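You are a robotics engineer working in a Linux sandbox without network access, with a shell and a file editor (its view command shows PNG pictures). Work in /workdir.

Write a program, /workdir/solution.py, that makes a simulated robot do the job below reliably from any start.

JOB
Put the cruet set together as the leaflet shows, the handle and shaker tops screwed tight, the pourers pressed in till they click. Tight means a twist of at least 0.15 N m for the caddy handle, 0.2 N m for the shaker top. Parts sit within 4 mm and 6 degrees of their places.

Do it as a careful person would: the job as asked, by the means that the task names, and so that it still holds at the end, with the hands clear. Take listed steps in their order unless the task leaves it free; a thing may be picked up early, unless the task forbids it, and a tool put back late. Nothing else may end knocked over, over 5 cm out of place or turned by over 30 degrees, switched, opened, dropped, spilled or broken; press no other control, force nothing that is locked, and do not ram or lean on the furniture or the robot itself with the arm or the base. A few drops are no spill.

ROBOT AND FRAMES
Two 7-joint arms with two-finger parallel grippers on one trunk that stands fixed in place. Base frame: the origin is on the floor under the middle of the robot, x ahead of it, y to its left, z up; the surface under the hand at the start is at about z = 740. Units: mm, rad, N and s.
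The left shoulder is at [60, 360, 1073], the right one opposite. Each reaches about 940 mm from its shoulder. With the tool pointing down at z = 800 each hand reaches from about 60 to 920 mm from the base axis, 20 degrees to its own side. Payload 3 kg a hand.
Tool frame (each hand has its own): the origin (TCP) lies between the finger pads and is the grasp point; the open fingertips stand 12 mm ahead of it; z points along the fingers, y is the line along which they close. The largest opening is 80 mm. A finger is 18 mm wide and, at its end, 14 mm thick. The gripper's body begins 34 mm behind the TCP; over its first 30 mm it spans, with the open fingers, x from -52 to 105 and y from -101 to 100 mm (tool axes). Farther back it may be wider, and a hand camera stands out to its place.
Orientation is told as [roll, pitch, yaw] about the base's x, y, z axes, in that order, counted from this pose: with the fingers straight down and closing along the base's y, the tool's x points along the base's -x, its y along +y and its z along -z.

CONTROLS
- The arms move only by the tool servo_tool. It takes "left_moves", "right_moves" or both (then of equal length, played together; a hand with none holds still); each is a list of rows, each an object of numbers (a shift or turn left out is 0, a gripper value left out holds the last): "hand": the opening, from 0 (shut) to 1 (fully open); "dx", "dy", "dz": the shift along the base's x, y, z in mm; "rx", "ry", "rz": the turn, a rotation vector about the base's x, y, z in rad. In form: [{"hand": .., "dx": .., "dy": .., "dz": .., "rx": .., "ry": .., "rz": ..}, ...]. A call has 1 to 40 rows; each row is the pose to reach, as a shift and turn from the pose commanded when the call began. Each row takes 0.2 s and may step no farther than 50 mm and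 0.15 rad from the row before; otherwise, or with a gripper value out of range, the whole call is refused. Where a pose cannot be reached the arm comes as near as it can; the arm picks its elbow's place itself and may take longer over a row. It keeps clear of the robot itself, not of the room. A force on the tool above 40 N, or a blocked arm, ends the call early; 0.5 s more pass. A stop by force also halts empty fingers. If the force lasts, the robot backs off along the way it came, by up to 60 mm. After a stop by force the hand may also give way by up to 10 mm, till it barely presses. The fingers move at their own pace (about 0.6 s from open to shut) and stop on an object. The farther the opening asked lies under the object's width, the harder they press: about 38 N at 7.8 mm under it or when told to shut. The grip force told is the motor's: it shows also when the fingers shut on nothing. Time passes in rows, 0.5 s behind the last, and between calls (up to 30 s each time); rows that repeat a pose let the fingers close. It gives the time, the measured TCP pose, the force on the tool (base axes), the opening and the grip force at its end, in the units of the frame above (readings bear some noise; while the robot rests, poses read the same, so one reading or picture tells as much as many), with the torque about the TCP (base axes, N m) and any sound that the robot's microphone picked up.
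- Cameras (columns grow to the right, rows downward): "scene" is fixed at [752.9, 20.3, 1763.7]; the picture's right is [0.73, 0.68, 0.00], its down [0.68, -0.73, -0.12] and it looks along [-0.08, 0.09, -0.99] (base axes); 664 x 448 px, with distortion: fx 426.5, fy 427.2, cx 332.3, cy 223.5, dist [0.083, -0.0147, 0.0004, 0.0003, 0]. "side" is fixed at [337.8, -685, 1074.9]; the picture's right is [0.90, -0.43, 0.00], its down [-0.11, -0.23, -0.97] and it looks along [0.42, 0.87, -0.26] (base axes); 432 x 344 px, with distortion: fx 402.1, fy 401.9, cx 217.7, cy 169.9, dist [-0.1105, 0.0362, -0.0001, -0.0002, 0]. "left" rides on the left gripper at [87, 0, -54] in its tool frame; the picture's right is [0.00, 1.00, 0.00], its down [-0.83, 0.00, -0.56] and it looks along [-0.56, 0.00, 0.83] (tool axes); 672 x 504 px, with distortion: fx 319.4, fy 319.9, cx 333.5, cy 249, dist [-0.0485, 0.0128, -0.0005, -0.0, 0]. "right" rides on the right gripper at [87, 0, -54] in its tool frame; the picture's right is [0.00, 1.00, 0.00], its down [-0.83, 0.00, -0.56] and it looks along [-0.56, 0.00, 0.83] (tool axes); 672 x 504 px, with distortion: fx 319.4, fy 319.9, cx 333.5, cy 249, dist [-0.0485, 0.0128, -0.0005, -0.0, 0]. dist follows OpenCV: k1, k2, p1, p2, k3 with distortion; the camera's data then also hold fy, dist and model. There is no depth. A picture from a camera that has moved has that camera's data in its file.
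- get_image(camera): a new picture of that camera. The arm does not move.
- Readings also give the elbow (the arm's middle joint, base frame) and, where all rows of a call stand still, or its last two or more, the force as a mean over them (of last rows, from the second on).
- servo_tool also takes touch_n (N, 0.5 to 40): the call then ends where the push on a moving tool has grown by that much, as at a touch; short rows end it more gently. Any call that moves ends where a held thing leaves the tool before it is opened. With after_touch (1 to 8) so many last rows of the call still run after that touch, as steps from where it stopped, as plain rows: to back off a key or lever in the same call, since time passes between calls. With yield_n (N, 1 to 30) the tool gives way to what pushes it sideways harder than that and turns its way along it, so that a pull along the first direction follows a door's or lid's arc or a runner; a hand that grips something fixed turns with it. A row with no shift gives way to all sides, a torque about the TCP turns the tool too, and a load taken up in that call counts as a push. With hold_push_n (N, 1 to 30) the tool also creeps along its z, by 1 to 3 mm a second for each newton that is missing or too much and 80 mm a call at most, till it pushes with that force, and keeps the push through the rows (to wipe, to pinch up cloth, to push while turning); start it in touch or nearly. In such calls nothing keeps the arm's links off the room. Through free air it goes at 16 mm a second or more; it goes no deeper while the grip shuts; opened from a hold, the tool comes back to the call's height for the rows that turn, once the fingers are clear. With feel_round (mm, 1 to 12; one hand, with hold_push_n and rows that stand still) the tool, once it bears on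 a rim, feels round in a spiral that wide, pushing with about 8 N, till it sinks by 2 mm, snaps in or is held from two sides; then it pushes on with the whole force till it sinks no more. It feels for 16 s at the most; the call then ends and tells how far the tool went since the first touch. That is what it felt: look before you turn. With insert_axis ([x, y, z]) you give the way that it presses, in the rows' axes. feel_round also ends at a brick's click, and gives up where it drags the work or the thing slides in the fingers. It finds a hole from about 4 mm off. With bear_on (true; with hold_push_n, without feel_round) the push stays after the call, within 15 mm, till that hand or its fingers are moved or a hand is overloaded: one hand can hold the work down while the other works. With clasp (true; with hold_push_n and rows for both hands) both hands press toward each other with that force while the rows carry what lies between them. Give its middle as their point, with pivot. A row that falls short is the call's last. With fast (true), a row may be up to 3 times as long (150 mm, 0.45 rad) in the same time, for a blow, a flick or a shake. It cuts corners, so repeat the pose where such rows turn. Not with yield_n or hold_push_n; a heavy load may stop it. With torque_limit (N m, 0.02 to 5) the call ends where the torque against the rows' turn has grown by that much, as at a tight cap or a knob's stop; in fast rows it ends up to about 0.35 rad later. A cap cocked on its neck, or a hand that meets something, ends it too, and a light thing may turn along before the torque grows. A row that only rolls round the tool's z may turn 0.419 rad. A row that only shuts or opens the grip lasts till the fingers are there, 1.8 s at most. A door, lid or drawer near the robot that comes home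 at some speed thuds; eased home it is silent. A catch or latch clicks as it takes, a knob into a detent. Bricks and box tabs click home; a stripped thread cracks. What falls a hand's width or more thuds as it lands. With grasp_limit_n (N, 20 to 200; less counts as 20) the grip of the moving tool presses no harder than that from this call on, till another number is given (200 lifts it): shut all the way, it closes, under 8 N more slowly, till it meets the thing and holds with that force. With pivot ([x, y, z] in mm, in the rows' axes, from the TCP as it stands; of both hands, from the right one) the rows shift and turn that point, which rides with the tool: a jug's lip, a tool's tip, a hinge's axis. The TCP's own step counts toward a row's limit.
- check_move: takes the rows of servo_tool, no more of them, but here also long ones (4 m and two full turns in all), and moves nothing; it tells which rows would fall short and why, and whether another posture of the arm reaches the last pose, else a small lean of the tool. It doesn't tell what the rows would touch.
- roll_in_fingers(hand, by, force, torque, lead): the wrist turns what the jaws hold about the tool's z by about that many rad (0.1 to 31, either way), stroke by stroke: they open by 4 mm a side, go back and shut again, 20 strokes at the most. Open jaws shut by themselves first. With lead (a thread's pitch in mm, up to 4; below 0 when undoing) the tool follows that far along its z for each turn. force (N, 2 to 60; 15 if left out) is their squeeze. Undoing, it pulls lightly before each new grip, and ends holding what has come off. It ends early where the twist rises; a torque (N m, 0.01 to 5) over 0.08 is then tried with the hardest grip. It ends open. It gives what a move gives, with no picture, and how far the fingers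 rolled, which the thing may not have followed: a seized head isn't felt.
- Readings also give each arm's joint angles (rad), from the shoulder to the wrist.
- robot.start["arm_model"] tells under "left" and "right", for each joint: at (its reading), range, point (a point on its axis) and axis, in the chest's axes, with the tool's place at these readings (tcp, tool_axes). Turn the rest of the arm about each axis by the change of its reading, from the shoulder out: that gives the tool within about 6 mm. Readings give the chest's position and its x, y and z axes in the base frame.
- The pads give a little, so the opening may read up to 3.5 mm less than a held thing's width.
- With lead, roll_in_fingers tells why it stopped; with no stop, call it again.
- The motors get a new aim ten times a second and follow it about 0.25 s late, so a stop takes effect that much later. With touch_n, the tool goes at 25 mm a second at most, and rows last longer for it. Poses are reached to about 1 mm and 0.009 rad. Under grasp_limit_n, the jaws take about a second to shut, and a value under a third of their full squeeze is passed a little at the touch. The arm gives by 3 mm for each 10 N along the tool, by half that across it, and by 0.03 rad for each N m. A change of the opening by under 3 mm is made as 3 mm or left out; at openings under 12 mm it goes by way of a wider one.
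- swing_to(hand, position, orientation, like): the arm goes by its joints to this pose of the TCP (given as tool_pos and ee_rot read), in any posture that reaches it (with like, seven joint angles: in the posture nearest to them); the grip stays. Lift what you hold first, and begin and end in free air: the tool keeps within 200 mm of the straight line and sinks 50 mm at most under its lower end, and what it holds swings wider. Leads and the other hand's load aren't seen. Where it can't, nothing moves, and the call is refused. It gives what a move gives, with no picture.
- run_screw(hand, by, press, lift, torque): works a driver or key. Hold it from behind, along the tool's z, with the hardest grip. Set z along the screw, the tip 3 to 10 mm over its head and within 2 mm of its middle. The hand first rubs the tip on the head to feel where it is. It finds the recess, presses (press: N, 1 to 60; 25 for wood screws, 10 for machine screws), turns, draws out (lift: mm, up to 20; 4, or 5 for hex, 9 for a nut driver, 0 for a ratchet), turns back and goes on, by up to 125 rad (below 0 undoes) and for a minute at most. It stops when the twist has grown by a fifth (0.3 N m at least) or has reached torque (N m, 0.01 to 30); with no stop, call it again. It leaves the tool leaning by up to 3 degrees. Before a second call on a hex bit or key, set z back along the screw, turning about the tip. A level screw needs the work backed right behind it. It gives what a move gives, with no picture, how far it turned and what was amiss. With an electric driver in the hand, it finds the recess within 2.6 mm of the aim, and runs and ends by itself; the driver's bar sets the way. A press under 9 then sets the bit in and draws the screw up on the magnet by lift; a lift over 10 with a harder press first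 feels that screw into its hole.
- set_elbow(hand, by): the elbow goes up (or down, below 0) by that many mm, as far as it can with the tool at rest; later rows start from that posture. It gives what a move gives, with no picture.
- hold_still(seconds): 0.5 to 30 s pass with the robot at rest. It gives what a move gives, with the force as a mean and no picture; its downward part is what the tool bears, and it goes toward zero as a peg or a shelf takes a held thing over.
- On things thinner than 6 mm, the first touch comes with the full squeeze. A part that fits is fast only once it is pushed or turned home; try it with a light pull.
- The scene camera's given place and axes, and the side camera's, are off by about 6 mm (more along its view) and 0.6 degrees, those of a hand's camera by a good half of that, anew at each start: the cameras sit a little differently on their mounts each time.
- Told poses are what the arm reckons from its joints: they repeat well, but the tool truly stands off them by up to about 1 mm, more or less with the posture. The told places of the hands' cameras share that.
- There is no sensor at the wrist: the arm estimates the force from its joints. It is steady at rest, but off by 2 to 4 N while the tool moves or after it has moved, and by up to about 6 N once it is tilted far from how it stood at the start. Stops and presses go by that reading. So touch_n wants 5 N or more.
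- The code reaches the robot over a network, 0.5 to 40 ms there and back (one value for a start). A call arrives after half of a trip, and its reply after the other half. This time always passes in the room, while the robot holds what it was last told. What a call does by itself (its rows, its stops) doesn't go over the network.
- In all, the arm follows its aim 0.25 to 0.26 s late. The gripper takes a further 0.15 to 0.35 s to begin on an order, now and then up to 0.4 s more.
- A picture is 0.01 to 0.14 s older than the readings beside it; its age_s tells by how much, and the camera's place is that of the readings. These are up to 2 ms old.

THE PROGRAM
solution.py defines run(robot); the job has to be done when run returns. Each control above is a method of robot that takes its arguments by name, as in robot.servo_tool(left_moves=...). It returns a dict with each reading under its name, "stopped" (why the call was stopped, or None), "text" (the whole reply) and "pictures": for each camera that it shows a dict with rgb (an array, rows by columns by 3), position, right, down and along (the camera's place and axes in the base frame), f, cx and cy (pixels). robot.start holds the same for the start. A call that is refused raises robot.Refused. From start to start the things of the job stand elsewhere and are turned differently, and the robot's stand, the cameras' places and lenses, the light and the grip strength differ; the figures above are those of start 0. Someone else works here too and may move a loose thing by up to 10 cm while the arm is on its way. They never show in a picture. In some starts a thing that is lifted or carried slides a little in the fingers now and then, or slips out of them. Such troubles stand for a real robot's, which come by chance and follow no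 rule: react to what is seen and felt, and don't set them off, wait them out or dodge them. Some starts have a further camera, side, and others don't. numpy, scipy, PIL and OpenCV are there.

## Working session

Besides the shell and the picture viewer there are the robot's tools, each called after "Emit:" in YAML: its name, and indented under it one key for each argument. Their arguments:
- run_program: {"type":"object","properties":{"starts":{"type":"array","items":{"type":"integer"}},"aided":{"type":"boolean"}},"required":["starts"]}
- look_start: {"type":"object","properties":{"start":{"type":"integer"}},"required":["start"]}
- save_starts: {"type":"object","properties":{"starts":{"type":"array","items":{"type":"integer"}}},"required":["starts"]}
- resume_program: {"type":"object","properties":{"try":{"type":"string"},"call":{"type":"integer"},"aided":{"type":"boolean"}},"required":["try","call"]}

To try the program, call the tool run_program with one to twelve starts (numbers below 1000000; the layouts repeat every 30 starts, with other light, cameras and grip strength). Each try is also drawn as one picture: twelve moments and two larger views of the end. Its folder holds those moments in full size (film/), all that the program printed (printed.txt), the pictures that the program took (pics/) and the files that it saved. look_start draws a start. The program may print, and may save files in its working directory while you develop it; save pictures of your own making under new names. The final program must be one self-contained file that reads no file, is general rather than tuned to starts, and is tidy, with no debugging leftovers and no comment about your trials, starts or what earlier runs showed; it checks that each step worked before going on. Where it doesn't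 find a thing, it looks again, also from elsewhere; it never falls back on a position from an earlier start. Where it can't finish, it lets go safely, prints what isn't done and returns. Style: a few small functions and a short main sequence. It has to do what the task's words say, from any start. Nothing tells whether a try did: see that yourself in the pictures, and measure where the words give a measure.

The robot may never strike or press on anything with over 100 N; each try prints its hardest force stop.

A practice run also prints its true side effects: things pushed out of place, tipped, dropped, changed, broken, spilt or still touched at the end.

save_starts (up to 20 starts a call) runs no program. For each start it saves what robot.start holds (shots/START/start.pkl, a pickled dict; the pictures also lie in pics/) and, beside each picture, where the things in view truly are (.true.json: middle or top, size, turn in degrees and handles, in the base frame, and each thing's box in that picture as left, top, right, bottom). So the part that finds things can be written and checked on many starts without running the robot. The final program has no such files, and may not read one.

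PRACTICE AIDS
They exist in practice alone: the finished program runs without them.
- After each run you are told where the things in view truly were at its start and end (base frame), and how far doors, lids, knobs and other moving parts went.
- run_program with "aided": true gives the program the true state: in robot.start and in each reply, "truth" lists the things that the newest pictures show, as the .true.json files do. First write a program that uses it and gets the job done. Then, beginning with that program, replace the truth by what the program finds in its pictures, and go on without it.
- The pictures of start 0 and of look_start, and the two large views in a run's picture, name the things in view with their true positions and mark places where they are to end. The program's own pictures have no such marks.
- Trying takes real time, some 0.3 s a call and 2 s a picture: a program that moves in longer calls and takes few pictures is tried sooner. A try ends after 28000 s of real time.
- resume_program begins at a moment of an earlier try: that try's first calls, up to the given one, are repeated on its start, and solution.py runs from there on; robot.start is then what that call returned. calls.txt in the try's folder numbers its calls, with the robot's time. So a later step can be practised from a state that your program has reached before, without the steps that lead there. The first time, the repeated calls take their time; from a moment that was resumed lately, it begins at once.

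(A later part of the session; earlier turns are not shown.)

```bash
cd /workdir; ls runs/029_start303; grep -n -E "TROUBLE|miss|=====| stop " runs/029_start303/log.txt | cut -c1-330 | grep -v torque | head -80
```

```text
calls.txt
film
film.png
log.pkl
log.txt
pics
printed.txt
solution.py
79:   stop 87.7 [388.3   0.1 786.3   0.   -0.    0. ] [ 0.7 -0.6 -2.4] stopped in row 5 (right hand): the force on the tool changed by as much as was asked; the commanded pose now lies on the row's line, as far along as the tool got []
99:===== gallery plate 147.9
130:   stop 209.7 [346.   -33.9  797.5    0.     0.    -0.01] [-0.5 -0.1 -1.1] stopped in row 9 (left hand): the force on the tool changed by as much as was asked; the commanded pose now lies on the row's line, as far along as the tool got []
139:===== handle 217.3
168:   stop 275.9 [345.6  -33.1  910.9    0.     0.     0.47] [-0.6 -0.6 -1.2] stopped in row 6 (left hand): the force on the tool changed by as much as was asked; the commanded pose now lies on the row's line, as far along as the tool got []
255:===== first jar 131.0
284:TROUBLE the first jar slipped in the fingers
286:   stop 566.2 [ 378.9  -279.2   838.6    -0.      0.      0.01] [-0.9 -1.4  0.8] stopped in row 13 (right hand): the force on the tool changed by as much as was asked; the commanded pose now lies on the row's line, as far along as the tool got []
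287:===== first jar 571.4
326:   stop 644.1 [410.   -44.5  831.1   -0.     0.01   0.38] [-0.3 -1.1  1.4] stopped in row 25 (right hand): the force on the tool changed by as much as was asked; the commanded pose now lies on the row's line, as far along as the tool got []
335:===== second jar 653.5
366:   stop 731.3 [300.   -25.8  831.3    0.     0.01   3.52] [ 0.9 -0.8 -0.2] stopped in row 24 (right hand): the force on the tool changed by as much as was asked; the commanded pose now lies on the row's line, as far along as the tool got []
375:===== top of the first jar 746.2
405:   stop 801.0 [409.7  -44.7  853.8    0.     0.01   0.38] [ 0.7 -0.3  0.2] stopped in row 8 (right hand): the force on the tool changed by as much as was asked; the commanded pose now lies on the row's line, as far along as the tool got []
469:===== top of the second jar 931.1
493:   miss [ 310.5 -158.6  816.4    0.    -0.     2.9] [ 306.09 -155.98  816.35   -0.     -0.      2.95] ['right_joint angles: [-1.134, 1.028, 1.412, 2.817, -1.524, 1.011, -1.276]', "right hand out of reach, approached as far as the arm can: row 2 (row 2: the arm would meet the robot's body; short by 5.0 mm and 0.052 rad)"]
494:   miss [ 310.7 -158.8  816.5    0.    -0.     2.9] [ 306.09 -155.98  816.35   -0.     -0.      2.95] ['right_joint angles: [-1.136, 1.028, 1.412, 2.817, -1.524, 1.009, -1.276]', "right hand out of reach, approached as far as the arm can: row 1 (row 1: the arm would meet the robot's body; short by 5.0 mm and 0.052 rad)"]
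495:TROUBLE the right hand fell short
497:   miss [ 310.7 -158.7  816.5    0.    -0.     2.9] [ 321.98 -178.98  816.5     0.     -0.      2.9 ] ['right_joint angles: [-1.136, 1.028, 1.412, 2.817, -1.524, 1.009, -1.276]', "right hand out of reach, approached as far as the arm can: row 1 (row 1: the arm would meet the robot's body; short by 12.0 mm and 0.0 rad)"]
498:   miss [ 310.7 -158.8  816.5    0.    -0.     2.9] [ 321.98 -178.98  816.5     0.     -0.      2.9 ] ['right_joint angles: [-1.136, 1.028, 1.412, 2.817, -1.524, 1.009, -1.276]', "right hand out of reach, approached as far as the arm can: row 1 (row 1: the arm would meet the robot's body; short by 23.0 mm and 0.0 rad)"]
499:   stop 992.0 [ 311.3 -158.7  778.6    0.    -0.     2.9] [ 0.1 -2.7  0.3] stopped in row 21 (right hand): the force on the tool changed by as much as was asked; the commanded pose now lies on the row's line, as far along as the tool got []
500:===== top of the second jar 1002.6
536:   stop 1059.9 [ 377.3  -274.    760.1     0.      0.      1.82] [-0.2 -0.8 -0.6] stopped in row 16 (right hand): the force on the tool changed by as much as was asked; the commanded pose now lies on the row's line, as far along as the tool got []
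568:   stop 1124.6 [298.5  -21.7  855.4    0.01  -0.86   0.55] [ 3.9 -0.8  0.6] stopped in row 8 (right hand): the force on the tool changed by as much as was asked; the commanded pose now lies on the row's line, as far along as the tool got []
638:===== oil bottle 1269.8
667:   stop 1337.1 [367.1   27.6  873.5    0.01  -0.     0.8 ] [ 0.  -0.8  1.6] stopped in row 25 (right hand): the force on the tool changed by as much as was asked; the commanded pose now lies on the row's line, as far along as the tool got []
677:===== vinegar bottle 1347.4
705:   stop 1417.0 [347.3  -83.4  874.     0.    -0.     4.08] [ 1.6 -1.6  1.3] stopped in row 25 (right hand): the force on the tool changed by as much as was asked; the commanded pose now lies on the row's line, as far along as the tool got []
715:===== pourer of the oil bottle 985.7
746:   stop 1503.4 [367.4  25.9 894.    0.    0.    0.6] [-1.9 -0.6  0.7] stopped in row 11 (left hand): the force on the tool changed by as much as was asked; the commanded pose now lies on the row's line, as far along as the tool got []
748:   stop 1507.1 [367.4  26.1 890.5   0.    0.    0.6] [-1.7 -0.1  0.7] stopped in row 16 (left hand): the force on the tool changed by as much as was asked; the commanded pose now lies on the row's line, as far along as the tool got ['heard: snap']
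757:===== pourer of the vinegar bottle 1515.5
786:   stop 1602.2 [348.1 -84.2 893.6   0.    0.    0.6] [-1.7 -0.7  0.6] stopped in row 11 (left hand): the force on the tool changed by as much as was asked; the commanded pose now lies on the row's line, as far along as the tool got []
788:   stop 1606.3 [348.  -83.9 890.8  -0.    0.    0.6] [-1.9 -0.7  1.2] stopped in row 18 (left hand): the force on the tool changed by as much as was asked; the commanded pose now lies on the row's line, as far along as the tool got []
789:   stop 1610.7 [348.2 -83.7 890.8  -0.    0.    0.6] [-1.2 -0.5  1.9] stopped in row 19 (left hand): the force on the tool changed by as much as was asked; the commanded pose now lies on the row's line, as far along as the tool got []
790:   stop 1619.2 [348.5 -83.8 901.3  -0.    0.    0.6] [-1.1 -1.   1.5] stopped in row 26 (left hand): the force on the tool changed by as much as was asked; the commanded pose now lies on the row's line, as far along as the tool got ['heard: snap']
```

```bash
cd /workdir; sed -n 40,100p runs/029_start303/log.txt | cut -c1-200; sed -n 469,575p runs/029_start303/log.txt | cut -c1-220
```

```text
     T top of the second jar err [-0.34  0.19  0.  ] true [569.0, -320.0, 754.0] yaw 89.0 tilt 0
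     T oil bottle err [ 0.04 -0.21  0.  ] true [717.0, -224.0, 806.0] yaw 89.0 tilt 0
     T vinegar bottle err [-0.61  0.7   0.  ] true [715.0, -324.0, 806.0] yaw 89.0 tilt 0
   pic 13 right 47.0
   pic 14 right 49.1
   search [(0.85, 571.0, -220.0, 745.0), (0.0, 571.0, -220.0, 745.0)]
 sighted top of the first jar 6 0.85 [ 571.34 -219.82  745.  ] [0. 0. 1.]
   search [(0.86, 569.0, -320.0, 745.0), (0.0, 569.0, -320.0, 745.0)]
 sighted top of the second jar 6 0.86 [ 568.76 -319.83  745.  ] [0. 0. 1.]
   search [(0.62, 717.0, -224.0, 745.0), (0.0, 717.0, -224.0, 745.0)]
 sighted oil bottle 6 0.62 [ 717.07 -224.    745.  ] [0. 0. 1.]
   search [(0.58, 715.0, -323.0, 745.0), (0.0, 714.0, -323.0, 745.0)]
 sighted vinegar bottle 6 0.58 [ 714.54 -323.41  745.  ] [0. 0. 1.]
   search [(0.58, 640.0, -321.0, 745.0), (0.57, 642.0, -222.0, 745.0), (0.34, 545.0, -298.0, 745.0), (0.29, 659.0, -257.0, 745.0)]
 sighted first jar 130 0.58 [ 639.72 -321.18  745.  ] [0. 0. 1.]
   search [(0.57, 642.0, -222.0, 745.0), (0.34, 545.0, -298.0, 745.0), (0.29, 659.0, -257.0, 745.0), (0.29, 702.0, -361.0, 745.0)]
 sighted second jar 130 0.57 [ 642.37 -221.83  745.  ] [0. 0. 1.]
     T first jar err [-0.28  0.82  0.  ] true [640.0, -322.0, 790.0] yaw 89.0 tilt 0
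     T second jar err [0.37 0.17 0.  ] true [642.0, -222.0, 790.0] yaw 89.0 tilt 0
   pic 15 right 52.1
   pic 16 right 54.3
   search [(0.89, 556.0, -13.0, 740.0), (0.0, 556.0, -13.0, 740.0)]
 sighted base 6 0.89 [555.7 -13.2 740. ] [0. 0. 1.]
     T base err [-0.3  0.8  0. ] true [556.0, -14.0, 774.0] yaw 53.0 tilt 0
   pic 17 right 58.9
   measure base 0.89 [555.8  -13.22 740.  ] [ 0.1  -0.01  0.  ] [0.   0.   0.03]
     T base err [-0.2   0.78  0.  ] true [556.0, -14.0, 774.0] yaw 53.0 tilt 0
   pic 18 right 64.0
   measure base 0.89 [555.75 -12.99 740.  ] [-0.05  0.23  0.  ] [0.   0.   0.03]
     T base err [-0.25  1.01  0.  ] true [556.0, -14.0, 774.0] yaw 53.0 tilt 0
   pic 19 right 67.3
   measure base 0.72 [555.73 -12.91 740.  ] [-0.02  0.08  0.  ] [0.   0.   0.09]
     T base err [-0.27  1.09  0.  ] true [556.0, -14.0, 774.0] yaw 53.0 tilt 0
 grasp base 69.1 [555.6 -12.8 786.3  -0.   -0.   -0. ] 23.5 28.9
 carry base 69.1 [814 814 814 814 814 814 814 814] [388.63   0.     0.    -0.    -0.     0.  ]
   pic 20 right 82.5
   measure base 0.7 [389.04   0.56 768.16] [-0.09  0.56 -0.24] [-0.02 -0.04 -0.03]
     T base err [0.01 0.64 0.16] true [389.0, 0.0, 802.0] yaw 53.0 tilt 0
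   slid [-0.09  0.56 -0.24]
   stop 87.7 [388.3   0.1 786.3   0.   -0.    0. ] [ 0.7 -0.6 -2.4] stopped in row 5 (right hand): the force on the tool changed by as much as was asked; the commanded pose now lies on the row's line,
 set_down base 87.7 True [-0.33  0.89 -0.23]
   pic 21 right 93.6
   search [(0.9, 388.0, -0.0, 740.0), (0.9, 388.0, -0.0, 740.0), (0.9, 388.0, -0.0, 740.0), (0.9, 388.0, -0.0, 740.0)]
   pic 22 right 95.5
   pic 23 right 100.0
   pic 24 right 107.5
 calibrate right [387.42   5.61 740.  ] [ 0.89 -0.02  0.13  0.03] [ 2.04  5.97 -1.99 -0.21 -0.52 -0.46]
   pic 25 right 112.1
   search [(0.67, 345.0, -33.0, 740.0), (0.67, 345.0, -33.0, 740.0), (0.67, 345.0, -33.0, 740.0), (0.66, 345.0, -33.0, 740.0)]
   pic 26 right 114.2
   pic 27 right 118.0
   pic 28 right 125.5
 calibrate right [345.66 -33.19 740.  ] [0.67 0.92 0.92 0.89] [-0.82  1.99 -4.1  -0.08 -0.12 -0.25]
   pic 29 left 134.1
   search [(0.88, 346.0, -33.0, 740.0), (0.88, 346.0, -33.0, 740.0), (0.88, 346.0, -33.0, 740.0), (0.88, 346.0, -33.0, 740.0)]
   pic 30 left 136.0
   pic 31 left 140.4
   pic 32 left 147.9
 calibrate left [346.   -33.38 740.  ] [0.88 0.89 0.89 0.91] [-0.16  0.8   4.68 -0.09  0.03 -0.05]
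===== gallery plate 147.9
   pic 33 left 149.8
===== top of the second jar 931.1
   pic 121 right 934.7
   pic 122 right 938.1
   search [(0.66, 355.0, -36.0, 791.0), (0.42, 351.0, -35.0, 791.0), (0.39, 352.0, -38.0, 791.0), (0.38, 356.0, -35.0, 789.0)]
 caddy 0.66 [354.82 -35.72 790.51] [  0.04  -0.59 -54.7 ]
   seat second jar 0.68 [0.25 0.67 0.  ] [  0.    0.  -54.7] True True
     T second jar err [-0.3   0.25  0.  ] true [301.0, -26.0, 801.0] yaw -70.0 tilt 0
     T top of the second jar err [ 0.59 -0.44  0.  ] true [569.0, -320.0, 754.0] yaw 89.0 tilt 0
   pic 123 right 941.3
   pic 124 right 943.5
   search [(0.79, 570.0, -320.0, 745.0), (0.0, 570.0, -320.0, 745.0)]
 sighted top of the second jar 6 0.79 [ 569.55 -320.41  745.  ] [0. 0. 1.]
     T top of the second jar err [ 0.55 -0.41  0.  ] true [569.0, -320.0, 754.0] yaw 89.0 tilt 0
   pic 125 right 947.4
   measure top of the second jar 0.87 [ 569.14 -320.09  745.  ] [-0.4   0.32  0.  ] [0. 0. 0.]
     T top of the second jar err [ 0.14 -0.09  0.  ] true [569.0, -320.0, 754.0] yaw 89.0 tilt 0
   pic 126 right 954.4
   measure top of the second jar 0.75 [ 569.14 -320.17  745.  ] [-0.   -0.07  0.  ] [0. 0. 0.]
     T top of the second jar err [ 0.14 -0.17  0.  ] true [569.0, -320.0, 754.0] yaw 89.0 tilt 0
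   pic 127 right 956.9
   measure top of the second jar 0.74 [ 569.19 -320.14  745.  ] [0.04 0.02 0.  ] [0. 0. 0.]
     T top of the second jar err [ 0.19 -0.14  0.  ] true [569.0, -320.0, 754.0] yaw 89.0 tilt 0
 grasp top of the second jar 958.8 [ 569.6 -320.1  760.1   -0.    -0.    -0. ] 37.2 29.2
 carry top of the second jar 958.8 [783 783 783 783 783 783 783 783 783 783 783 783 796 816 819 783 783 875 875 875 868] [300.31 -25.9    0.    -0.    -0.     3.51]
   miss [ 310.5 -158.6  816.4    0.    -0.     2.9] [ 306.09 -155.98  816.35   -0.     -0.      2.95] ['right_joint angles: [-1.134, 1.028, 1.412, 2.817, -1.524, 1.011, -1.276]', "right hand out of reach, approached as f
   miss [ 310.7 -158.8  816.5    0.    -0.     2.9] [ 306.09 -155.98  816.35   -0.     -0.      2.95] ['right_joint angles: [-1.136, 1.028, 1.412, 2.817, -1.524, 1.009, -1.276]', "right hand out of reach, approached as f
TROUBLE the right hand fell short
 carry top of the second jar 985.0 [816 783 783 783 783 783 783] [ 378.36 -279.88    0.      0.     -0.      2.9 ]
   miss [ 310.7 -158.7  816.5    0.    -0.     2.9] [ 321.98 -178.98  816.5     0.     -0.      2.9 ] ['right_joint angles: [-1.136, 1.028, 1.412, 2.817, -1.524, 1.009, -1.276]', "right hand out of reach, approached as f
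   miss [ 310.7 -158.8  816.5    0.    -0.     2.9] [ 321.98 -178.98  816.5     0.     -0.      2.9 ] ['right_joint angles: [-1.136, 1.028, 1.412, 2.817, -1.524, 1.009, -1.276]', "right hand out of reach, approached as f
   stop 992.0 [ 311.3 -158.7  778.6    0.    -0.     2.9] [ 0.1 -2.7  0.3] stopped in row 21 (right hand): the force on the tool changed by as much as was asked; the commanded pose now lies on the row's line, as far alon
===== top of the second jar 1002.6
   pic 128 right 1006.4
   pic 129 right 1009.9
   search [(0.64, 357.0, -29.0, 790.0), (0.43, 354.0, -29.0, 790.0), (0.37, 357.0, -29.0, 790.0), (0.36, 355.0, -28.0, 793.0)]
 caddy 0.64 [356.86 -28.73 790.34] [ -0.04  -0.41 -54.8 ]
   seat top of the second jar 0.37 [0.24 0.06 2.39] [  0.    0.  -54.8] False False
   seat second jar 0.68 [0.17 0.72 0.  ] [  0.    0.  -54.8] True True
     T second jar err [-0.31  0.38  0.  ] true [303.0, -19.0, 801.0] yaw -70.0 tilt 0
     T top of the second jar err [-29.9   -1.92  51.4 ] true [341.0, -157.0, 759.0] yaw -38.0 tilt 90
   pic 130 right 1012.3
   pic 131 right 1014.6
   search [(0.47, 379.0, -53.0, 745.0), (0.44, 380.0, -53.0, 745.0), (0.4, 342.0, -157.0, 745.0), (0.36, 339.0, -104.0, 745.0)]
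   search [(0.45, 383.0, -50.0, 740.0), (0.42, 378.0, -54.0, 740.0), (0.37, 347.0, -157.0, 740.0), (0.36, 336.0, -102.0, 740.0)]
   search [(0.46, 336.0, -161.0, 756.0), (0.45, 335.0, -161.0, 756.0), (0.43, 371.0, -61.0, 756.0), (0.34, 335.0, -111.0, 756.0)]
   search [(0.36, 290.0, -36.0, 798.0), (0.34, 338.0, -95.0, 798.0), (0.34, 292.0, -38.0, 798.0), (0.28, 273.0, -87.0, 798.0)]
   search [(0.69, 335.0, -164.0, 760.0), (0.69, 335.0, -164.0, 760.0), (0.69, 335.0, -164.0, 760.0), (0.68, 335.0, -164.0, 761.0)]
   search [(0.39, 376.0, -61.0, 762.0), (0.37, 376.0, -61.0, 762.0), (0.36, 410.0, -100.0, 762.0), (0.35, 377.0, -61.0, 762.0)]
   search [(0.5, 345.0, -151.0, 761.0), (0.5, 345.0, -152.0, 760.0), (0.5, 345.0, -152.0, 760.0), (0.49, 386.0, -43.0, 762.0)]
   search [(0.38, 384.0, -79.0, 763.0), (0.37, 388.0, -80.0, 761.0), (0.36, 387.0, -80.0, 762.0), (0.36, 383.0, -79.0, 762.0)]
   search [(0.44, 337.0, -106.0, 819.0), (0.44, 330.0, -109.0, 816.0), (0.43, 330.0, -109.0, 816.0), (0.43, 330.0, -109.0, 816.0)]
   search [(0.29, 337.0, -113.0, 818.0), (0.29, 379.0, -120.0, 816.0), (0.28, 335.0, -114.0, 816.0), (0.27, 284.0, -44.0, 816.0)]
   search [(0.35, 344.0, -93.0, 819.0), (0.34, 344.0, -93.0, 819.0), (0.32, 342.0, -100.0, 816.0), (0.32, 342.0, -100.0, 816.0)]
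   search [(0.36, 211.0, -75.0, 817.0), (0.35, 211.0, -86.0, 818.0), (0.29, 287.0, -26.0, 816.0), (0.27, 359.0, -119.0, 817.0)]
 sighted top of the second jar 130 0.69 [ 335.13 -163.98  760.2 ] [0.61 0.79 0.02]
     T top of the second jar err [-0.37  0.15  1.42] true [341.0, -157.0, 759.0] yaw -38.0 tilt 90
   pic 132 right 1034.6
   measure top of the second jar 0.75 [ 335.07 -163.38  759.96] [-0.06  0.6  -0.24] [-0.35  0.32 -0.14]
     T top of the second jar err [-0.42  0.73  1.1 ] true [341.0, -157.0, 759.0] yaw -38.0 tilt 90
   pic 133 right 1040.9
   measure top of the second jar 0.74 [ 335.22 -162.93  760.41] [0.15 0.46 0.46] [ 1.31 -1.1  -0.57]
     T top of the second jar err [-0.21  1.13  1.83] true [341.0, -157.0, 759.0] yaw -38.0 tilt 90
   pic 134 right 1044.1
   measure top of the second jar 0.88 [ 335.27 -162.8   760.25] [ 0.04  0.13 -0.17] [0.14 0.24 0.27]
     T top of the second jar err [-0.19  1.28  1.66] true [341.0, -157.0, 759.0] yaw -38.0 tilt 90
 grasp top of the second jar 1045.9 [ 344.9  -151.2   760.2     0.      0.      0.91] 36.7 29.2
 carry top of the second jar 1045.9 [787 787 787 787 787 787] [ 377.28 -274.1     0.      0.      0.      1.83]
   stop 1059.9 [ 377.3  -274.    760.1     0.      0.      1.82] [-0.2 -0.8 -0.6] stopped in row 16 (right hand): the force on the tool changed by as much as was asked; the commanded pose now lies on the row's line, as f
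   pic 135 right 1068.2
   pic 136 right 1070.8
   search [(0.31, 369.0, -280.0, 745.0), (0.06, 331.0, -272.0, 745.0), (0.05, 409.0, -299.0, 745.0), (0.04, 354.0, -230.0, 745.0)]
   search [(0.34, 372.0, -281.0, 740.0), (0.06, 332.0, -274.0, 740.0), (0.05, 413.0, -293.0, 740.0), (0.05, 360.0, -231.0, 740.0)]
   search [(0.3, 364.0, -283.0, 756.0), (0.16, 356.0, -283.0, 756.0), (0.05, 367.0, -256.0, 756.0), (0.04, 402.0, -304.0, 756.0)]
   search [(0.17, 352.0, -307.0, 798.0), (0.16, 344.0, -273.0, 798.0), (0.11, 356.0, -287.0, 798.0), (0.09, 356.0, -308.0, 798.0)]
   search [(0.38, 371.0, -294.0, 760.0), (0.38, 371.0, -294.0, 760.0), (0.24, 359.0, -281.0, 761.0), (0.23, 369.0, -287.0, 761.0)]
   search [(0.55, 379.0, -290.0, 760.0), (0.55, 379.0, -290.0, 760.0), (0.54, 379.0, -290.0, 760.0), (0.54, 379.0, -290.0, 760.0)]
   search [(0.32, 369.0, -276.0, 760.0), (0.24, 369.0, -277.0, 761.0), (0.21, 374.0, -280.0, 761.0), (0.19, 381.0, -271.0, 760.0)]
   search [(0.52, 375.0, -275.0, 760.0), (0.52, 375.0, -275.0, 760.0), (0.52, 375.0, -275.0, 760.0), (0.52, 375.0, -275.0, 760.0)]
   search [(0.17, 345.0, -285.0, 817.0), (0.14, 409.0, -282.0, 818.0), (0.14, 408.0, -324.0, 817.0), (0.14, 408.0, -316.0, 817.0)]
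   search [(0.21, 351.0, -285.0, 816.0), (0.17, 355.0, -309.0, 817.0), (0.16, 357.0, -308.0, 816.0), (0.15, 349.0, -285.0, 816.0)]
   search [(0.13, 346.0, -270.0, 817.0), (0.12, 345.0, -269.0, 817.0), (0.11, 354.0, -304.0, 817.0), (0.11, 354.0, -304.0, 817.0)]
   search [(0.19, 351.0, -291.0, 818.0), (0.18, 341.0, -300.0, 816.0), (0.18, 348.0, -294.0, 817.0), (0.17, 343.0, -294.0, 816.0)]
 sighted top of the second jar 70 0.55 [ 378.58 -289.67  759.59] [-0.25  0.97 -0.  ]
     T top of the second jar err [0.34 0.05 0.56] true [376.0, -281.0, 759.0] yaw 15.0 tilt 90
   pic 137 right 1081.9
   measure top of the second jar 0.58 [ 378.93 -288.32  759.74] [0.35 1.35 0.15] [1.02 0.24 0.11]
     T top of the second jar err [0.67 1.39 0.88] true [376.0, -281.0, 759.0] yaw 15.0 tilt 90
   pic 138 right 1088.2
   measure top of the second jar 0.57 [ 378.53 -287.98  759.79] [-0.39  0.34  0.05] [ 1.18  0.35 -0.25]
     T top of the second jar err [0.31 1.73 1.12] true [376.0, -281.0, 759.0] yaw 15.0 tilt 90
   pic 139 right 1091.5
   measure top of the second jar 0.71 [ 378.55 -288.5   760.1 ] [ 0.01 -0.52  0.31] [-1.65 -0.68  0.41]
     T top of the second jar err [0.26 1.2  1.16] true [376.0, -281.0, 759.0] yaw 15.0 tilt 90
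 grasp top of the second jar 1093.2 [ 374.5  -273.3   764.7     0.      0.7     1.82] 36.7 29.5
 carry top of the second jar 1093.2 [792 794 796 796 796 795 793 790 810 820 820 820 869 869] [298.87 -21.01   0.     0.01  -0.86   0.55]
   pic 140 right 1119.7
   measure top of the second jar 0.78 [302.94 -18.85 852.99] [0.13 0.03 0.1 ] [0.1  0.05 0.  ]
     T top of the second jar err [-2.04 -0.84 -0.01] true [305.0, -18.0, 862.0] yaw -76.0 tilt 0
   slid [ 0.13  0.03 -0.15]
   stop 1124.6 [298.5  -21.7  855.4    0.01  -0.86   0.55] [ 3.9 -0.8  0.6] stopped in row 8 (right hand): the force on the tool changed by as much as was asked; the commanded pose now lies on the row's line, as far alon
 set_down top of the second jar 1124.6 True [-0.28 -0.65  0.49]
   pic 141 right 1135.5
   measure top of the second jar 0.84 [302.38 -19.37 839.49] [-0.03 -0.11  0.  ] [0. 0. 0.]
     T top of the second jar err [0.4  0.61 0.49] true [302.0, -20.0, 848.0] yaw -75.0 tilt 0
   pic 142 right 1138.7
   measure top of the second jar 0.89 [302.27 -19.55 839.49] [-0.11 -0.17  0.  ] [0. 0. 0.]
     T top of the second jar err [0.29 0.44 0.49] true [302.0, -20.0, 848.0] yaw -75.0 tilt 0
```

View /workdir/runs/029_start303/film.png

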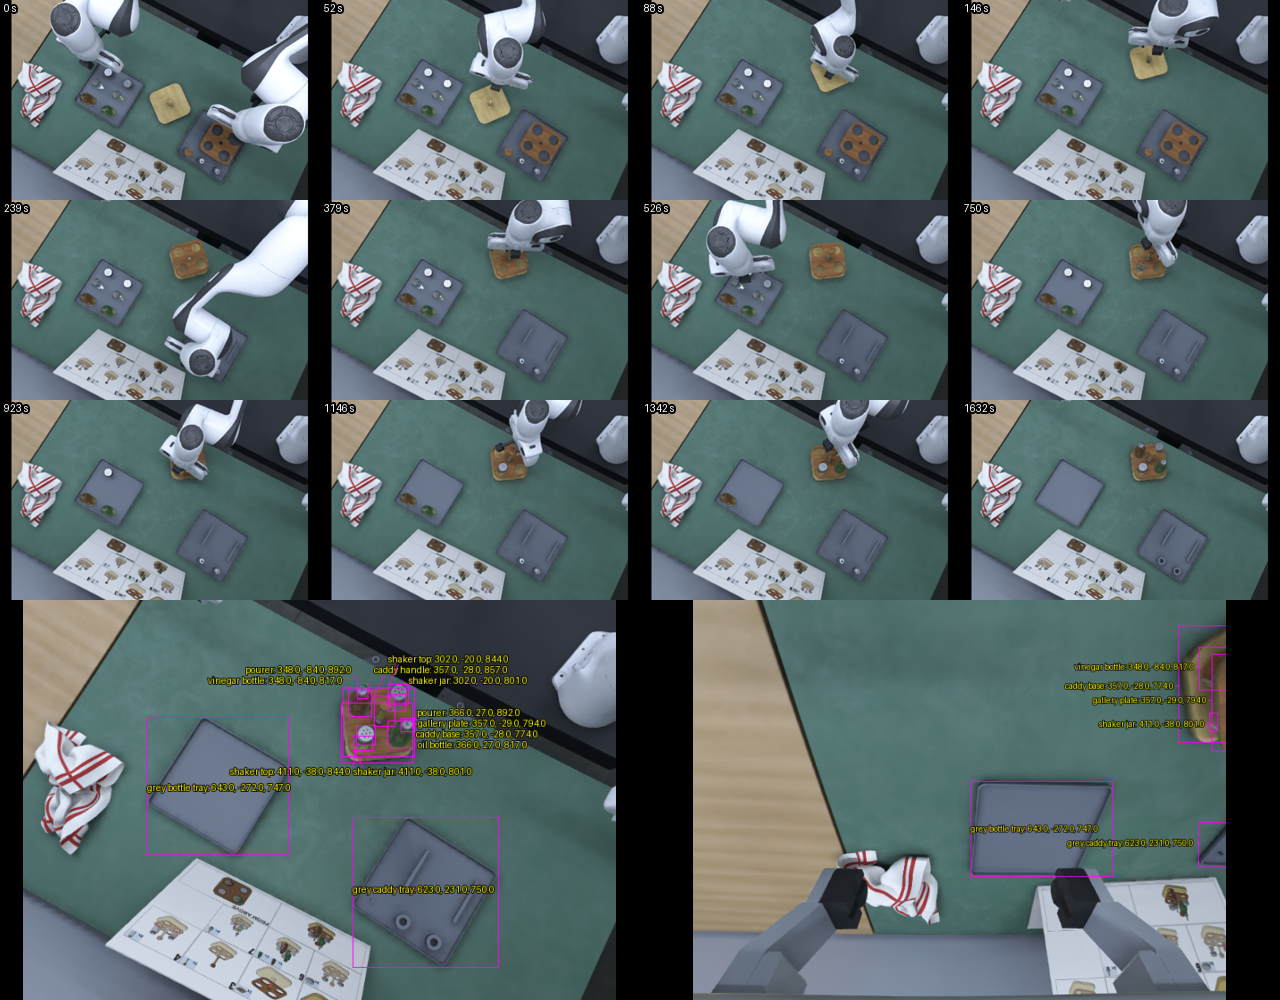

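```bash
cd /workdir; for s in 311 307 324 304; do echo $s; grep -E "^ caddy|=====|set_down base" runs/029_start$s/log.txt | awk '/=====/{printf "\n%s ", $0; next}{printf "%s", $0}' | cut -c1-220; echo; done; cat mkdrops.py; cat mock.py
```

```text
311
 set_down base 133.6 True [-0.33  0.18 -1.04]
===== gallery plate 156.7  caddy 0.91 [528.32  -0.23 740.  ] [  0.     0.   -47.22] caddy 0.9 [528.31   0.38 789.88] [  0.05  -0.46 -47.08]
===== handle 258.5  caddy 0.9 [528.25   0.27 789.99] [ -0.06  -0.5  -47.07] caddy 0.8 [552.85 -10.   790.25] [ -0.18  -0.09 -75.05] caddy 0.86 [552.99  -9.78 789.98] [ -0.23  -0.2  -75.06]
===== first jar 178.9  caddy 0.74 [554.39  -8.6  790.18] [ -0.29  -0.24 -74.93] caddy 0.68 [554.34  -8.58 790.09] [ -0.38  -0.17 -75.01]
===== second jar 641.4  caddy 0.68 [554.38  -8.5  789.79] [ -0.65  -0.05 -74.97] caddy 0.63 [554.41  -8.55 789.95] [ -0.21  -0.4  -75.06]
===== top of the first jar 731.4  caddy 0.64 [554.5   -8.42 790.02] [ -0.32   0.01 -75.04] caddy 0.61 [554.79  -8.1  790.16] [ -0.45  -0.2  -74.89]
===== top of the second jar 904.1  caddy 0.62 [554.88  -8.18 790.22] [ -0.44  -0.28 -74.87] caddy 0.58 [555.46  -7.84 790.47] [ -0.33  -0.31 -75.22]
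===== oil bottle 1106.0  caddy 0.57 [555.3   -7.84 790.09] [ -0.2   -0.49 -75.21] caddy 0.52 [555.14  -7.99 790.37] [ -0.28  -0.35 -75.19]
===== vinegar bottle 1186.3  caddy 0.52 [555.31  -7.72 790.11] [ -0.32  -0.38 -75.17] caddy 0.45 [555.15  -7.95 790.7 ] [ -0.86  -0.42 -75.14]
===== pourer of the oil bottle 582.6  caddy 0.47 [553.85  -9.73 790.41] [ -0.32  -0.14 -75.36] caddy 0.48 [553.96  -9.57 790.21] [ -0.11  -0.21 -75.34]
===== pourer of the vinegar bottle 1354.8  caddy 0.48 [553.8   -9.66 790.24] [ -0.36  -0.25 -75.29] caddy 0.45 [553.77  -9.69 790.05] [ -0.12  -0.26 -75.35]

307
 set_down base 100.5 True [ 0.69 -0.1  -0.11]
===== gallery plate 125.7  caddy 0.91 [488.84  -0.97 740.  ] [  0.    0.  -44.7] caddy 0.88 [489.16  -0.9  789.98] [  0.06  -0.52 -44.93]
===== handle 226.6  caddy 0.88 [489.11  -1.16 790.1 ] [  0.19  -0.12 -44.93] caddy 0.85 [503.53  -3.78 790.22] [  0.05  -0.28 -50.38]
===== first jar 147.9  caddy 0.77 [503.77  -3.47 789.88] [  0.34  -0.73 -50.42] caddy 0.7 [503.31  -3.2  789.97] [  0.43  -1.38 -50.4 ]
===== second jar 600.5  caddy 0.69 [503.45  -3.1  790.03] [  0.4   -1.28 -50.41] caddy 0.65 [503.56  -2.93 790.07] [  0.35  -1.39 -50.28]
===== top of the first jar 686.3  caddy 0.66 [503.49  -3.   790.05] [  0.57  -1.53 -50.35] caddy 0.65 [504.07  -1.93 790.12] [  0.33  -1.48 -50.7 ]
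===== top of the second jar 867.8  caddy 0.65 [504.12  -2.02 790.07] [  0.5   -1.47 -50.74] caddy 0.6 [504.13  -1.64 790.18] [  0.32  -1.11 -51.13]
===== oil bottle 1064.5  caddy 0.6 [504.22  -1.42 790.31] [  0.14  -1.06 -51.04] caddy 0.54 [504.1   -1.45 790.1 ] [  0.21  -1.31 -51.08]
===== vinegar bottle 1133.6  caddy 0.54 [504.09  -1.44 790.  ] [  0.02  -1.07 -51.09] caddy 0.48 [503.99  -1.62 790.2 ] [  0.03  -1.17 -51.17]
===== pourer of the oil bottle 539.8  caddy 0.5 [504.28  -2.22 790.21] [  0.3   -1.65 -51.14] caddy 0.48 [504.33  -2.29 790.56] [  0.22  -1.07 -51.11]
===== pourer of the vinegar bottle 1301.8  caddy 0.49 [504.26  -2.17 790.21] [  0.31  -1.61 -51.27] caddy 0.48 [504.51  -2.05 790.3 ] [  0.24  -1.96 -51.14]

324
 set_down base 97.8 True [ 0.82 -0.08  0.19]
===== gallery plate 140.5  caddy 0.9 [483.52  -0.89 740.  ] [  0.     0.   -45.07] caddy 0.89 [482.61  -1.32 790.05] [  0.01  -0.37 -45.08]
===== handle 204.9  caddy 0.89 [482.83  -1.48 790.02] [ -0.01  -0.31 -45.04] caddy 0.8 [494.42  -1.12 789.75] [ -0.21  -0.12 -64.42]
===== first jar 122.5  caddy 0.75 [494.66   0.09 789.84] [  0.19  -0.66 -64.16] caddy 0.69 [494.69   0.16 789.95] [  0.2   -0.72 -64.1 ]
===== second jar 569.8  caddy 0.68 [494.69   0.06 789.82] [  0.16  -0.63 -64.07] caddy 0.64 [494.74   0.06 789.8 ] [  0.28  -0.88 -64.11]
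===== top of the first jar 661.6  caddy 0.63 [494.69   0.07 789.89] [  0.33  -0.97 -64.07] caddy 0.62 [494.95   0.41 789.77] [  0.28  -0.67 -63.84]
===== top of the second jar 844.4  caddy 0.63 [495.     0.26 789.79] [  0.11  -0.54 -63.83] caddy 0.58 [495.42   0.79 789.81] [ -0.07  -0.41 -64.28]
===== oil bottle 1058.3  caddy 0.57 [495.56   0.77 789.8 ] [ -0.02  -0.39 -64.28] caddy 0.52 [495.22   0.7  789.81] [ -0.08  -0.3  -64.21]
===== vinegar bottle 1138.3  caddy 0.51 [495.21   0.78 789.71] [  0.02  -0.56 -64.27] caddy 0.45 [495.16   0.73 789.85] [  0.09  -0.79 -64.25]
===== pourer of the oil bottle 501.0  caddy 0.47 [494.8   -0.4  789.72] [ -0.11  -0.97 -64.55] caddy 0.48 [494.59  -0.38 789.72] [ -0.07  -0.97 -64.57]
===== pourer of the vinegar bottle 1313.1  caddy 0.48 [494.73  -0.38 789.74] [ -0.19  -0.73 -64.57] caddy 0.47 [494.81  -0.48 789.97] [ -0.21  -0.5  -64.59]

304
 set_down base 95.2 True [-0.24  0.31  0.96]
===== gallery plate 119.0  caddy 0.91 [421.84  -0.65 740.  ] [  0.     0.   -40.39] caddy 0.86 [420.96  -1.49 789.59] [  0.01  -0.59 -40.2 ]
===== handle 219.7  caddy 0.86 [421.11  -1.62 789.18] [  0.11  -0.69 -40.17] caddy 0.84 [427.16  -8.84 789.82] [ -0.22  -0.52 -62.47]
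===== first jar 141.1  caddy 0.67 [426.18  -8.27 790.17] [ -0.22  -0.28 -62.71] caddy 0.64 [426.1   -8.28 790.06] [ -0.21  -0.55 -62.62]
===== second jar 597.8  caddy 0.64 [426.15  -8.26 790.  ] [  0.1   -0.56 -62.7 ] caddy 0.59 [426.04  -8.23 789.87] [ -0.12  -0.55 -62.74]
===== top of the first jar 686.6  caddy 0.59 [426.03  -8.36 789.95] [ -0.13  -0.36 -62.74] caddy 0.59 [426.59  -7.92 790.09] [ -0.49  -0.11 -62.59]
===== top of the second jar 859.6  caddy 0.58 [426.69  -7.76 789.99] [ -0.33  -0.25 -62.59] caddy 0.54 [426.49  -7.24 790.14] [ -0.33  -0.11 -63.12]
===== oil bottle 1055.4  caddy 0.54 [426.62  -7.22 790.18] [ -0.24  -0.08 -63.13] caddy 0.49 [426.65  -7.13 790.06] [ -0.36  -0.09 -63.14]
===== vinegar bottle 1130.1  caddy 0.49 [426.63  -7.23 789.89] [ -0.08  -0.56 -63.08]
===== vinegar bottle 1167.2  caddy 0.49 [426.76  -7.19 790.19] [ -0.25  -0.26 -63.08] caddy 0.42 [426.62  -7.36 790.33] [ -0.49  -0.23 -63.12]
===== pourer of the oil bottle 1159.6  caddy 0.46 [427.28  -7.67 789.53] [ -0.38  -2.06 -62.86] caddy 0.46 [427.24  -7.59 789.68] [ -0.35  -1.84 -62.83]
===== pourer of the vinegar bottle 1347.2  caddy 0.45 [427.14  -7.67 790.07] [ -0.03  -2.19 -62.92] caddy 0.44 [427.07  -7.68 789.71] [  0.2   -2.2  -62.84]

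import pickle,sys
PLAN=eval(sys.argv[1])
D={}
for s,p in PLAN.items():
    st=pickle.load(open(f'shots/{s}/start.pkl','rb'));D[tuple(int(round(v)) for v in st['left_tool_pos'])]=p
open('drops.py','w').write('''
_PLAN = %r
_play, _count, _plan, _run, _press, _facing, _place = Arm.play, {}, {}, run, press, facing, place_base
def run(robot):
    key = min(_PLAN, key=lambda k: np.abs(np.array(k) - robot.start['left_tool_pos']).max())
    if np.abs(np.array(key) - robot.start['left_tool_pos']).max() < 1.5: _plan.update(_PLAN[key])
    _run(robot)
def place_base(*a):
    global facing
    facing = lambda *a: _facing(*a) + _plan.get('spin', 0)
    try: _place(*a)
    finally: facing = _facing
def press(arm, part):
    sink, n = arm.sink, [0]
    def weak(*a, **k):
        n[0] += 1
        return sink(*a, **k) if n[0] > 2 else False
    if _plan.get('shoulder'): arm.sink = weak
    try: _press(arm, part)
    finally: arm.sink = sink
def _dropping(self, poses, **o):
    if o.get('touch_n') == 10 and self.load and self.load.name in _plan:
        n = _count[self.load.name] = _count.get(self.load.name, 0) + 1
        at, tilt = _plan[self.load.name]
        if n == at or at < 0 and span(self.load.place - self.load.rest) < -at:
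            del _plan[self.load.name]
            go = lambda rows: self.robot.servo_tool(**{self.name + '_moves': rows})
            ax = turn_of(self.pose).apply([0, 1, 0]) * tilt
            rows = lambda a: [dict(rx=float(a[0] * k / 5), ry=float(a[1] * k / 5)) for k in range(1, 6)]
            log('DROP', self.load.name, self.pose)
            if tilt: go(rows(ax))
            go([{'hand': min(1.0, float(self.width + 16) / 80)}]); go([{'dz': 25.}, {'dz': 50.}])
            if tilt: go(rows(-ax))
            go([{'hand': 0}])
            return self.servo([{}])
    return _play(self, poses, **o)
Arm.play = _dropping
''' % D)
"""kinematic mock: catches python/logic errors and hand collisions"""
import sys,json,pickle,numpy as np
import solution as S
from solution import *
from data import things,KINDS as _K
import glob
s=int(sys.argv[1]);DROPS=dict(a.split('=') for a in sys.argv[2:])
T={}
for f in glob.glob(f'shots/{s}/pics/000_*.true.json'):
    t=json.load(open(f));t=t if isinstance(t,list) else t['things']
    for x in t: T[(x['name'],tuple(np.round(np.array(x['centre'])/20)))]=x
NK={v:k for k,v in S._NAMES.items()}
class O: pass
W=[]
for x in T.values():
    if x['name'] in NK:
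        o=O();o.kind=NK[x['name']];o.place=np.array(x['centre'],float)-[0,0,S._H[o.kind]/2];o.place[2]=o.kind.floor;o.turn=spin(np.radians(x['yaw'])*bool(o.kind.period));o.name=x['name'];o.on=False;W.append(o)
assert len(W)==11,len(W)
rng=np.random.default_rng(s)
def mid(o): return o.place+o.turn.apply(UP)*o.kind.height/2
def near(kind,place,turn):
    c=[o for o in W if o.kind is kind and o.turn.apply(UP)@turn.apply(UP)>.95]
    return min(c,key=lambda o:np.linalg.norm(o.place-place)) if c else None
def eq(o,turn):
    if o.kind.period: return spin(turn.as_euler('xyz')[2]+wrap(o.turn.as_euler('xyz')[2]-turn.as_euler('xyz')[2],o.kind.period))
    a,b=turn.apply(UP),o.turn.apply(UP);return Rot.from_rotvec(np.cross(a,b))*turn
def refine(views,kind,place,turn,*a,**k):
    o=near(kind,place,turn)
    if o is None or np.linalg.norm(o.place-place)>8: return place,turn,np.zeros(6)
    return o.place.copy(),eq(o,turn),np.zeros(6)
def match(views,kind,place,turn):
    o=near(kind,place,turn);return .8 if o and np.linalg.norm(o.place-place)<1 else .05
def agreement(view,kind,places,turn): return -np.linalg.norm(places-near(kind,places.mean(0),turn).place,axis=1)
def search(views,kind,centre,radius,turns,taken=(),step=3):
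    for o in W:
        if o.kind is kind and span(mid(o)-centre)<radius+3 and abs(o.place[2]-centre[2])<4 and all(span(mid(o)-t)>22 for t in taken):
            if kind.period: t=min(turns,key=lambda t:abs(wrap(t.as_euler('xyz')[2]-o.turn.as_euler('xyz')[2],kind.period)))
            else: t=max(turns,key=lambda t:t.apply(UP)@o.turn.apply(UP))
            if t.apply(UP)@o.turn.apply(UP)>.95: return .8,o.place.copy(),eq(o,t)
    return .1,centre,turns[0]
class View:
    def __init__(s,data,mount=None): s.data=data
for f in (refine,match,agreement,search,View): setattr(S,f.__name__,f)
S.note=lambda *a:0
S.end_for_end=lambda v,p,t:(p,t)
def support(o):
    if o.turn.apply(UP)[2]<.7: return 740+o.kind.girth
    z=740
    for h in W:
        if h is o: continue
        d=span(h.place-o.place)
        if h.kind is BASE and d<3 and o.kind is PLATE: z=790
        if h.kind is BASE and d<3 and o.kind is HANDLE: z=804
        if h.kind is BASE and abs(d-55)<3 and o.kind.entry>40: z=756
        if d<3 and o.kind is TOP and h.kind is JAR: z=839
        if d<3 and o.kind is POURER and h.kind in(OIL,VINEGAR): z=865.4
    return z
class Robot:
    class Refused(Exception): pass
    def __init__(r):
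        st=pickle.load(open(f'shots/{s}/start.pkl','rb'));r.t=0;r.calls=0;r.hit=set()
        r.h={n:dict(p=np.array(st[n+'_tool_pos'],float),R=Rot.identity(),w=80.,o=None,n=0,wound=0) for n in('left','right')};r.start=r.reply()
    def reply(r,stopped=None,text=''):
        d=dict(time=round(r.t,1),stopped=stopped,text=text)
        for n,h in r.h.items(): d.update({n+'_tool_pos':h['p'].copy(),n+'_ee_rot':h['R'].as_euler('xyz'),n+'_ft_force':np.zeros(3),n+'_moment':np.zeros(3),n+'_gripper_width':h['w'],n+'_finger_force':0})
        return d
    def swing_to(r,hand,position,orientation,like): h=r.h[hand];h['p']=np.array(position);h['R']=Rot.identity();r.t+=5;return r.reply()
    def get_image(r,camera): d=r.reply();d['pictures']={camera:dict(down=UP,along=UP)};return d
    def check(r,n):
        h=r.h[n];P=h['p']+h['R'].apply(hand_points(h['w']))
        if P[:,2].min()<740: r.hit.add((n,'table',round(r.t)))
        for o in W:
            if span(mid(o)-h['p'])<220 and o is not h['o'] and o.kind.profile is not None:
                q=o.turn.inv().apply(P-o.place);g=np.interp(q[:,2],o.kind.profile[:,1],o.kind.profile[:,0],-9,-9)
                if (span(q.T)<g-1.5).any(): r.hit.add((n,o.name,round(r.t)))
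        sd=1 if n=='left' else -1;a=sd*(h['R'].as_euler('xyz')[2]-azimuth(h['p']-[60,360*sd,0]));a=wrap(a+.8)-.8
        if not -3.6<a<2.05: r.hit.add((n,'wrist',round(r.t)))
    def servo_tool(r,left_moves=None,right_moves=None,touch_n=None,hold_push_n=None,torque_limit=None):
        n='left' if left_moves else 'right';rows=left_moves or right_moves;h=r.h[n];p0,R0=h['p'].copy(),h['R'];r.calls+=1
        assert 1<=len(rows)<=40,len(rows)
        for row in rows:
            p=p0+[row.get(k,0) for k in('dx','dy','dz')];R=Rot.from_rotvec([row.get(k,0) for k in('rx','ry','rz')])*R0
            assert np.linalg.norm(p-h['p'])<=50 and (R*h['R'].inv()).magnitude()<=.15,(row,np.linalg.norm(p-h['p']),(R*h['R'].inv()).magnitude())
            r.t+=max(.2,np.linalg.norm(p-h['p'])/25*bool(touch_n));dz=p[2]-h['p'][2];h['p'],h['R']=p,R;o=h['o']
            if 'hand' in row:
                assert 0<=row['hand']<=1;h['w'],h['o']=80*row['hand'],None;r.t+=1
                if not row['hand']:
                    for o in W:
                        ly=o.turn.apply(UP)[2]<.7;g=o.place+o.turn.apply(UP)*(o.kind.waist if ly else o.kind.grip)
                        if np.linalg.norm(g-p)<10: h.update(w=2*o.kind.girth-1 if ly else o.kind.width,o=o,hold=(R.inv().apply(o.place-p),R.inv()*o.turn),n=0)
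            elif o:
                o.place,o.turn=p+R.apply(h['hold'][0]),R*h['hold'][1]
                z=support(o)
                if dz<0 and o.place[2]<z:
                    h['p'][2]+=z-o.place[2];o.place[2]=z;r.t+=.5
                    return r.reply('touch' if touch_n else None,'heard: snap' if touch_n and touch_n>20 else '')
                if touch_n==10: h['n']+=1
                if h['n']==9 and o.name in DROPS:
                    how=DROPS.pop(o.name);print('DROP',o.name,how)
                    if how=='catch': h['w']-=7;h['hold']=(h['hold'][0]-[0,0,10],h['hold'][1]);return r.reply()
                    h['o'],h['w']=None,0
                    o.turn=spin(rng.uniform(-3,3),np.pi/2) if how=='lie' else spin(o.turn.as_euler('xyz')[2]);o.place[2]=support(o);return r.reply('left the tool')
            r.check(n)
        r.t+=.5
        if hold_push_n and h['o']: h['o'].place[2]=798 if h['o'].kind is HANDLE else 835;h['hold']=(h['R'].inv().apply(h['o'].place-h['p']),h['hold'][1])
        return r.reply('torque' if torque_limit==.3 else None)
rb=Robot();S.run(rb)
print('time',rb.t,'calls',rb.calls,'hits',sorted(rb.hit,key=lambda h:h[2])[:12])
b=[o for o in W if o.kind is BASE][0]
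print([(o.name[:6],*np.round(o.place-b.place).astype(int).tolist()) for o in W])
```

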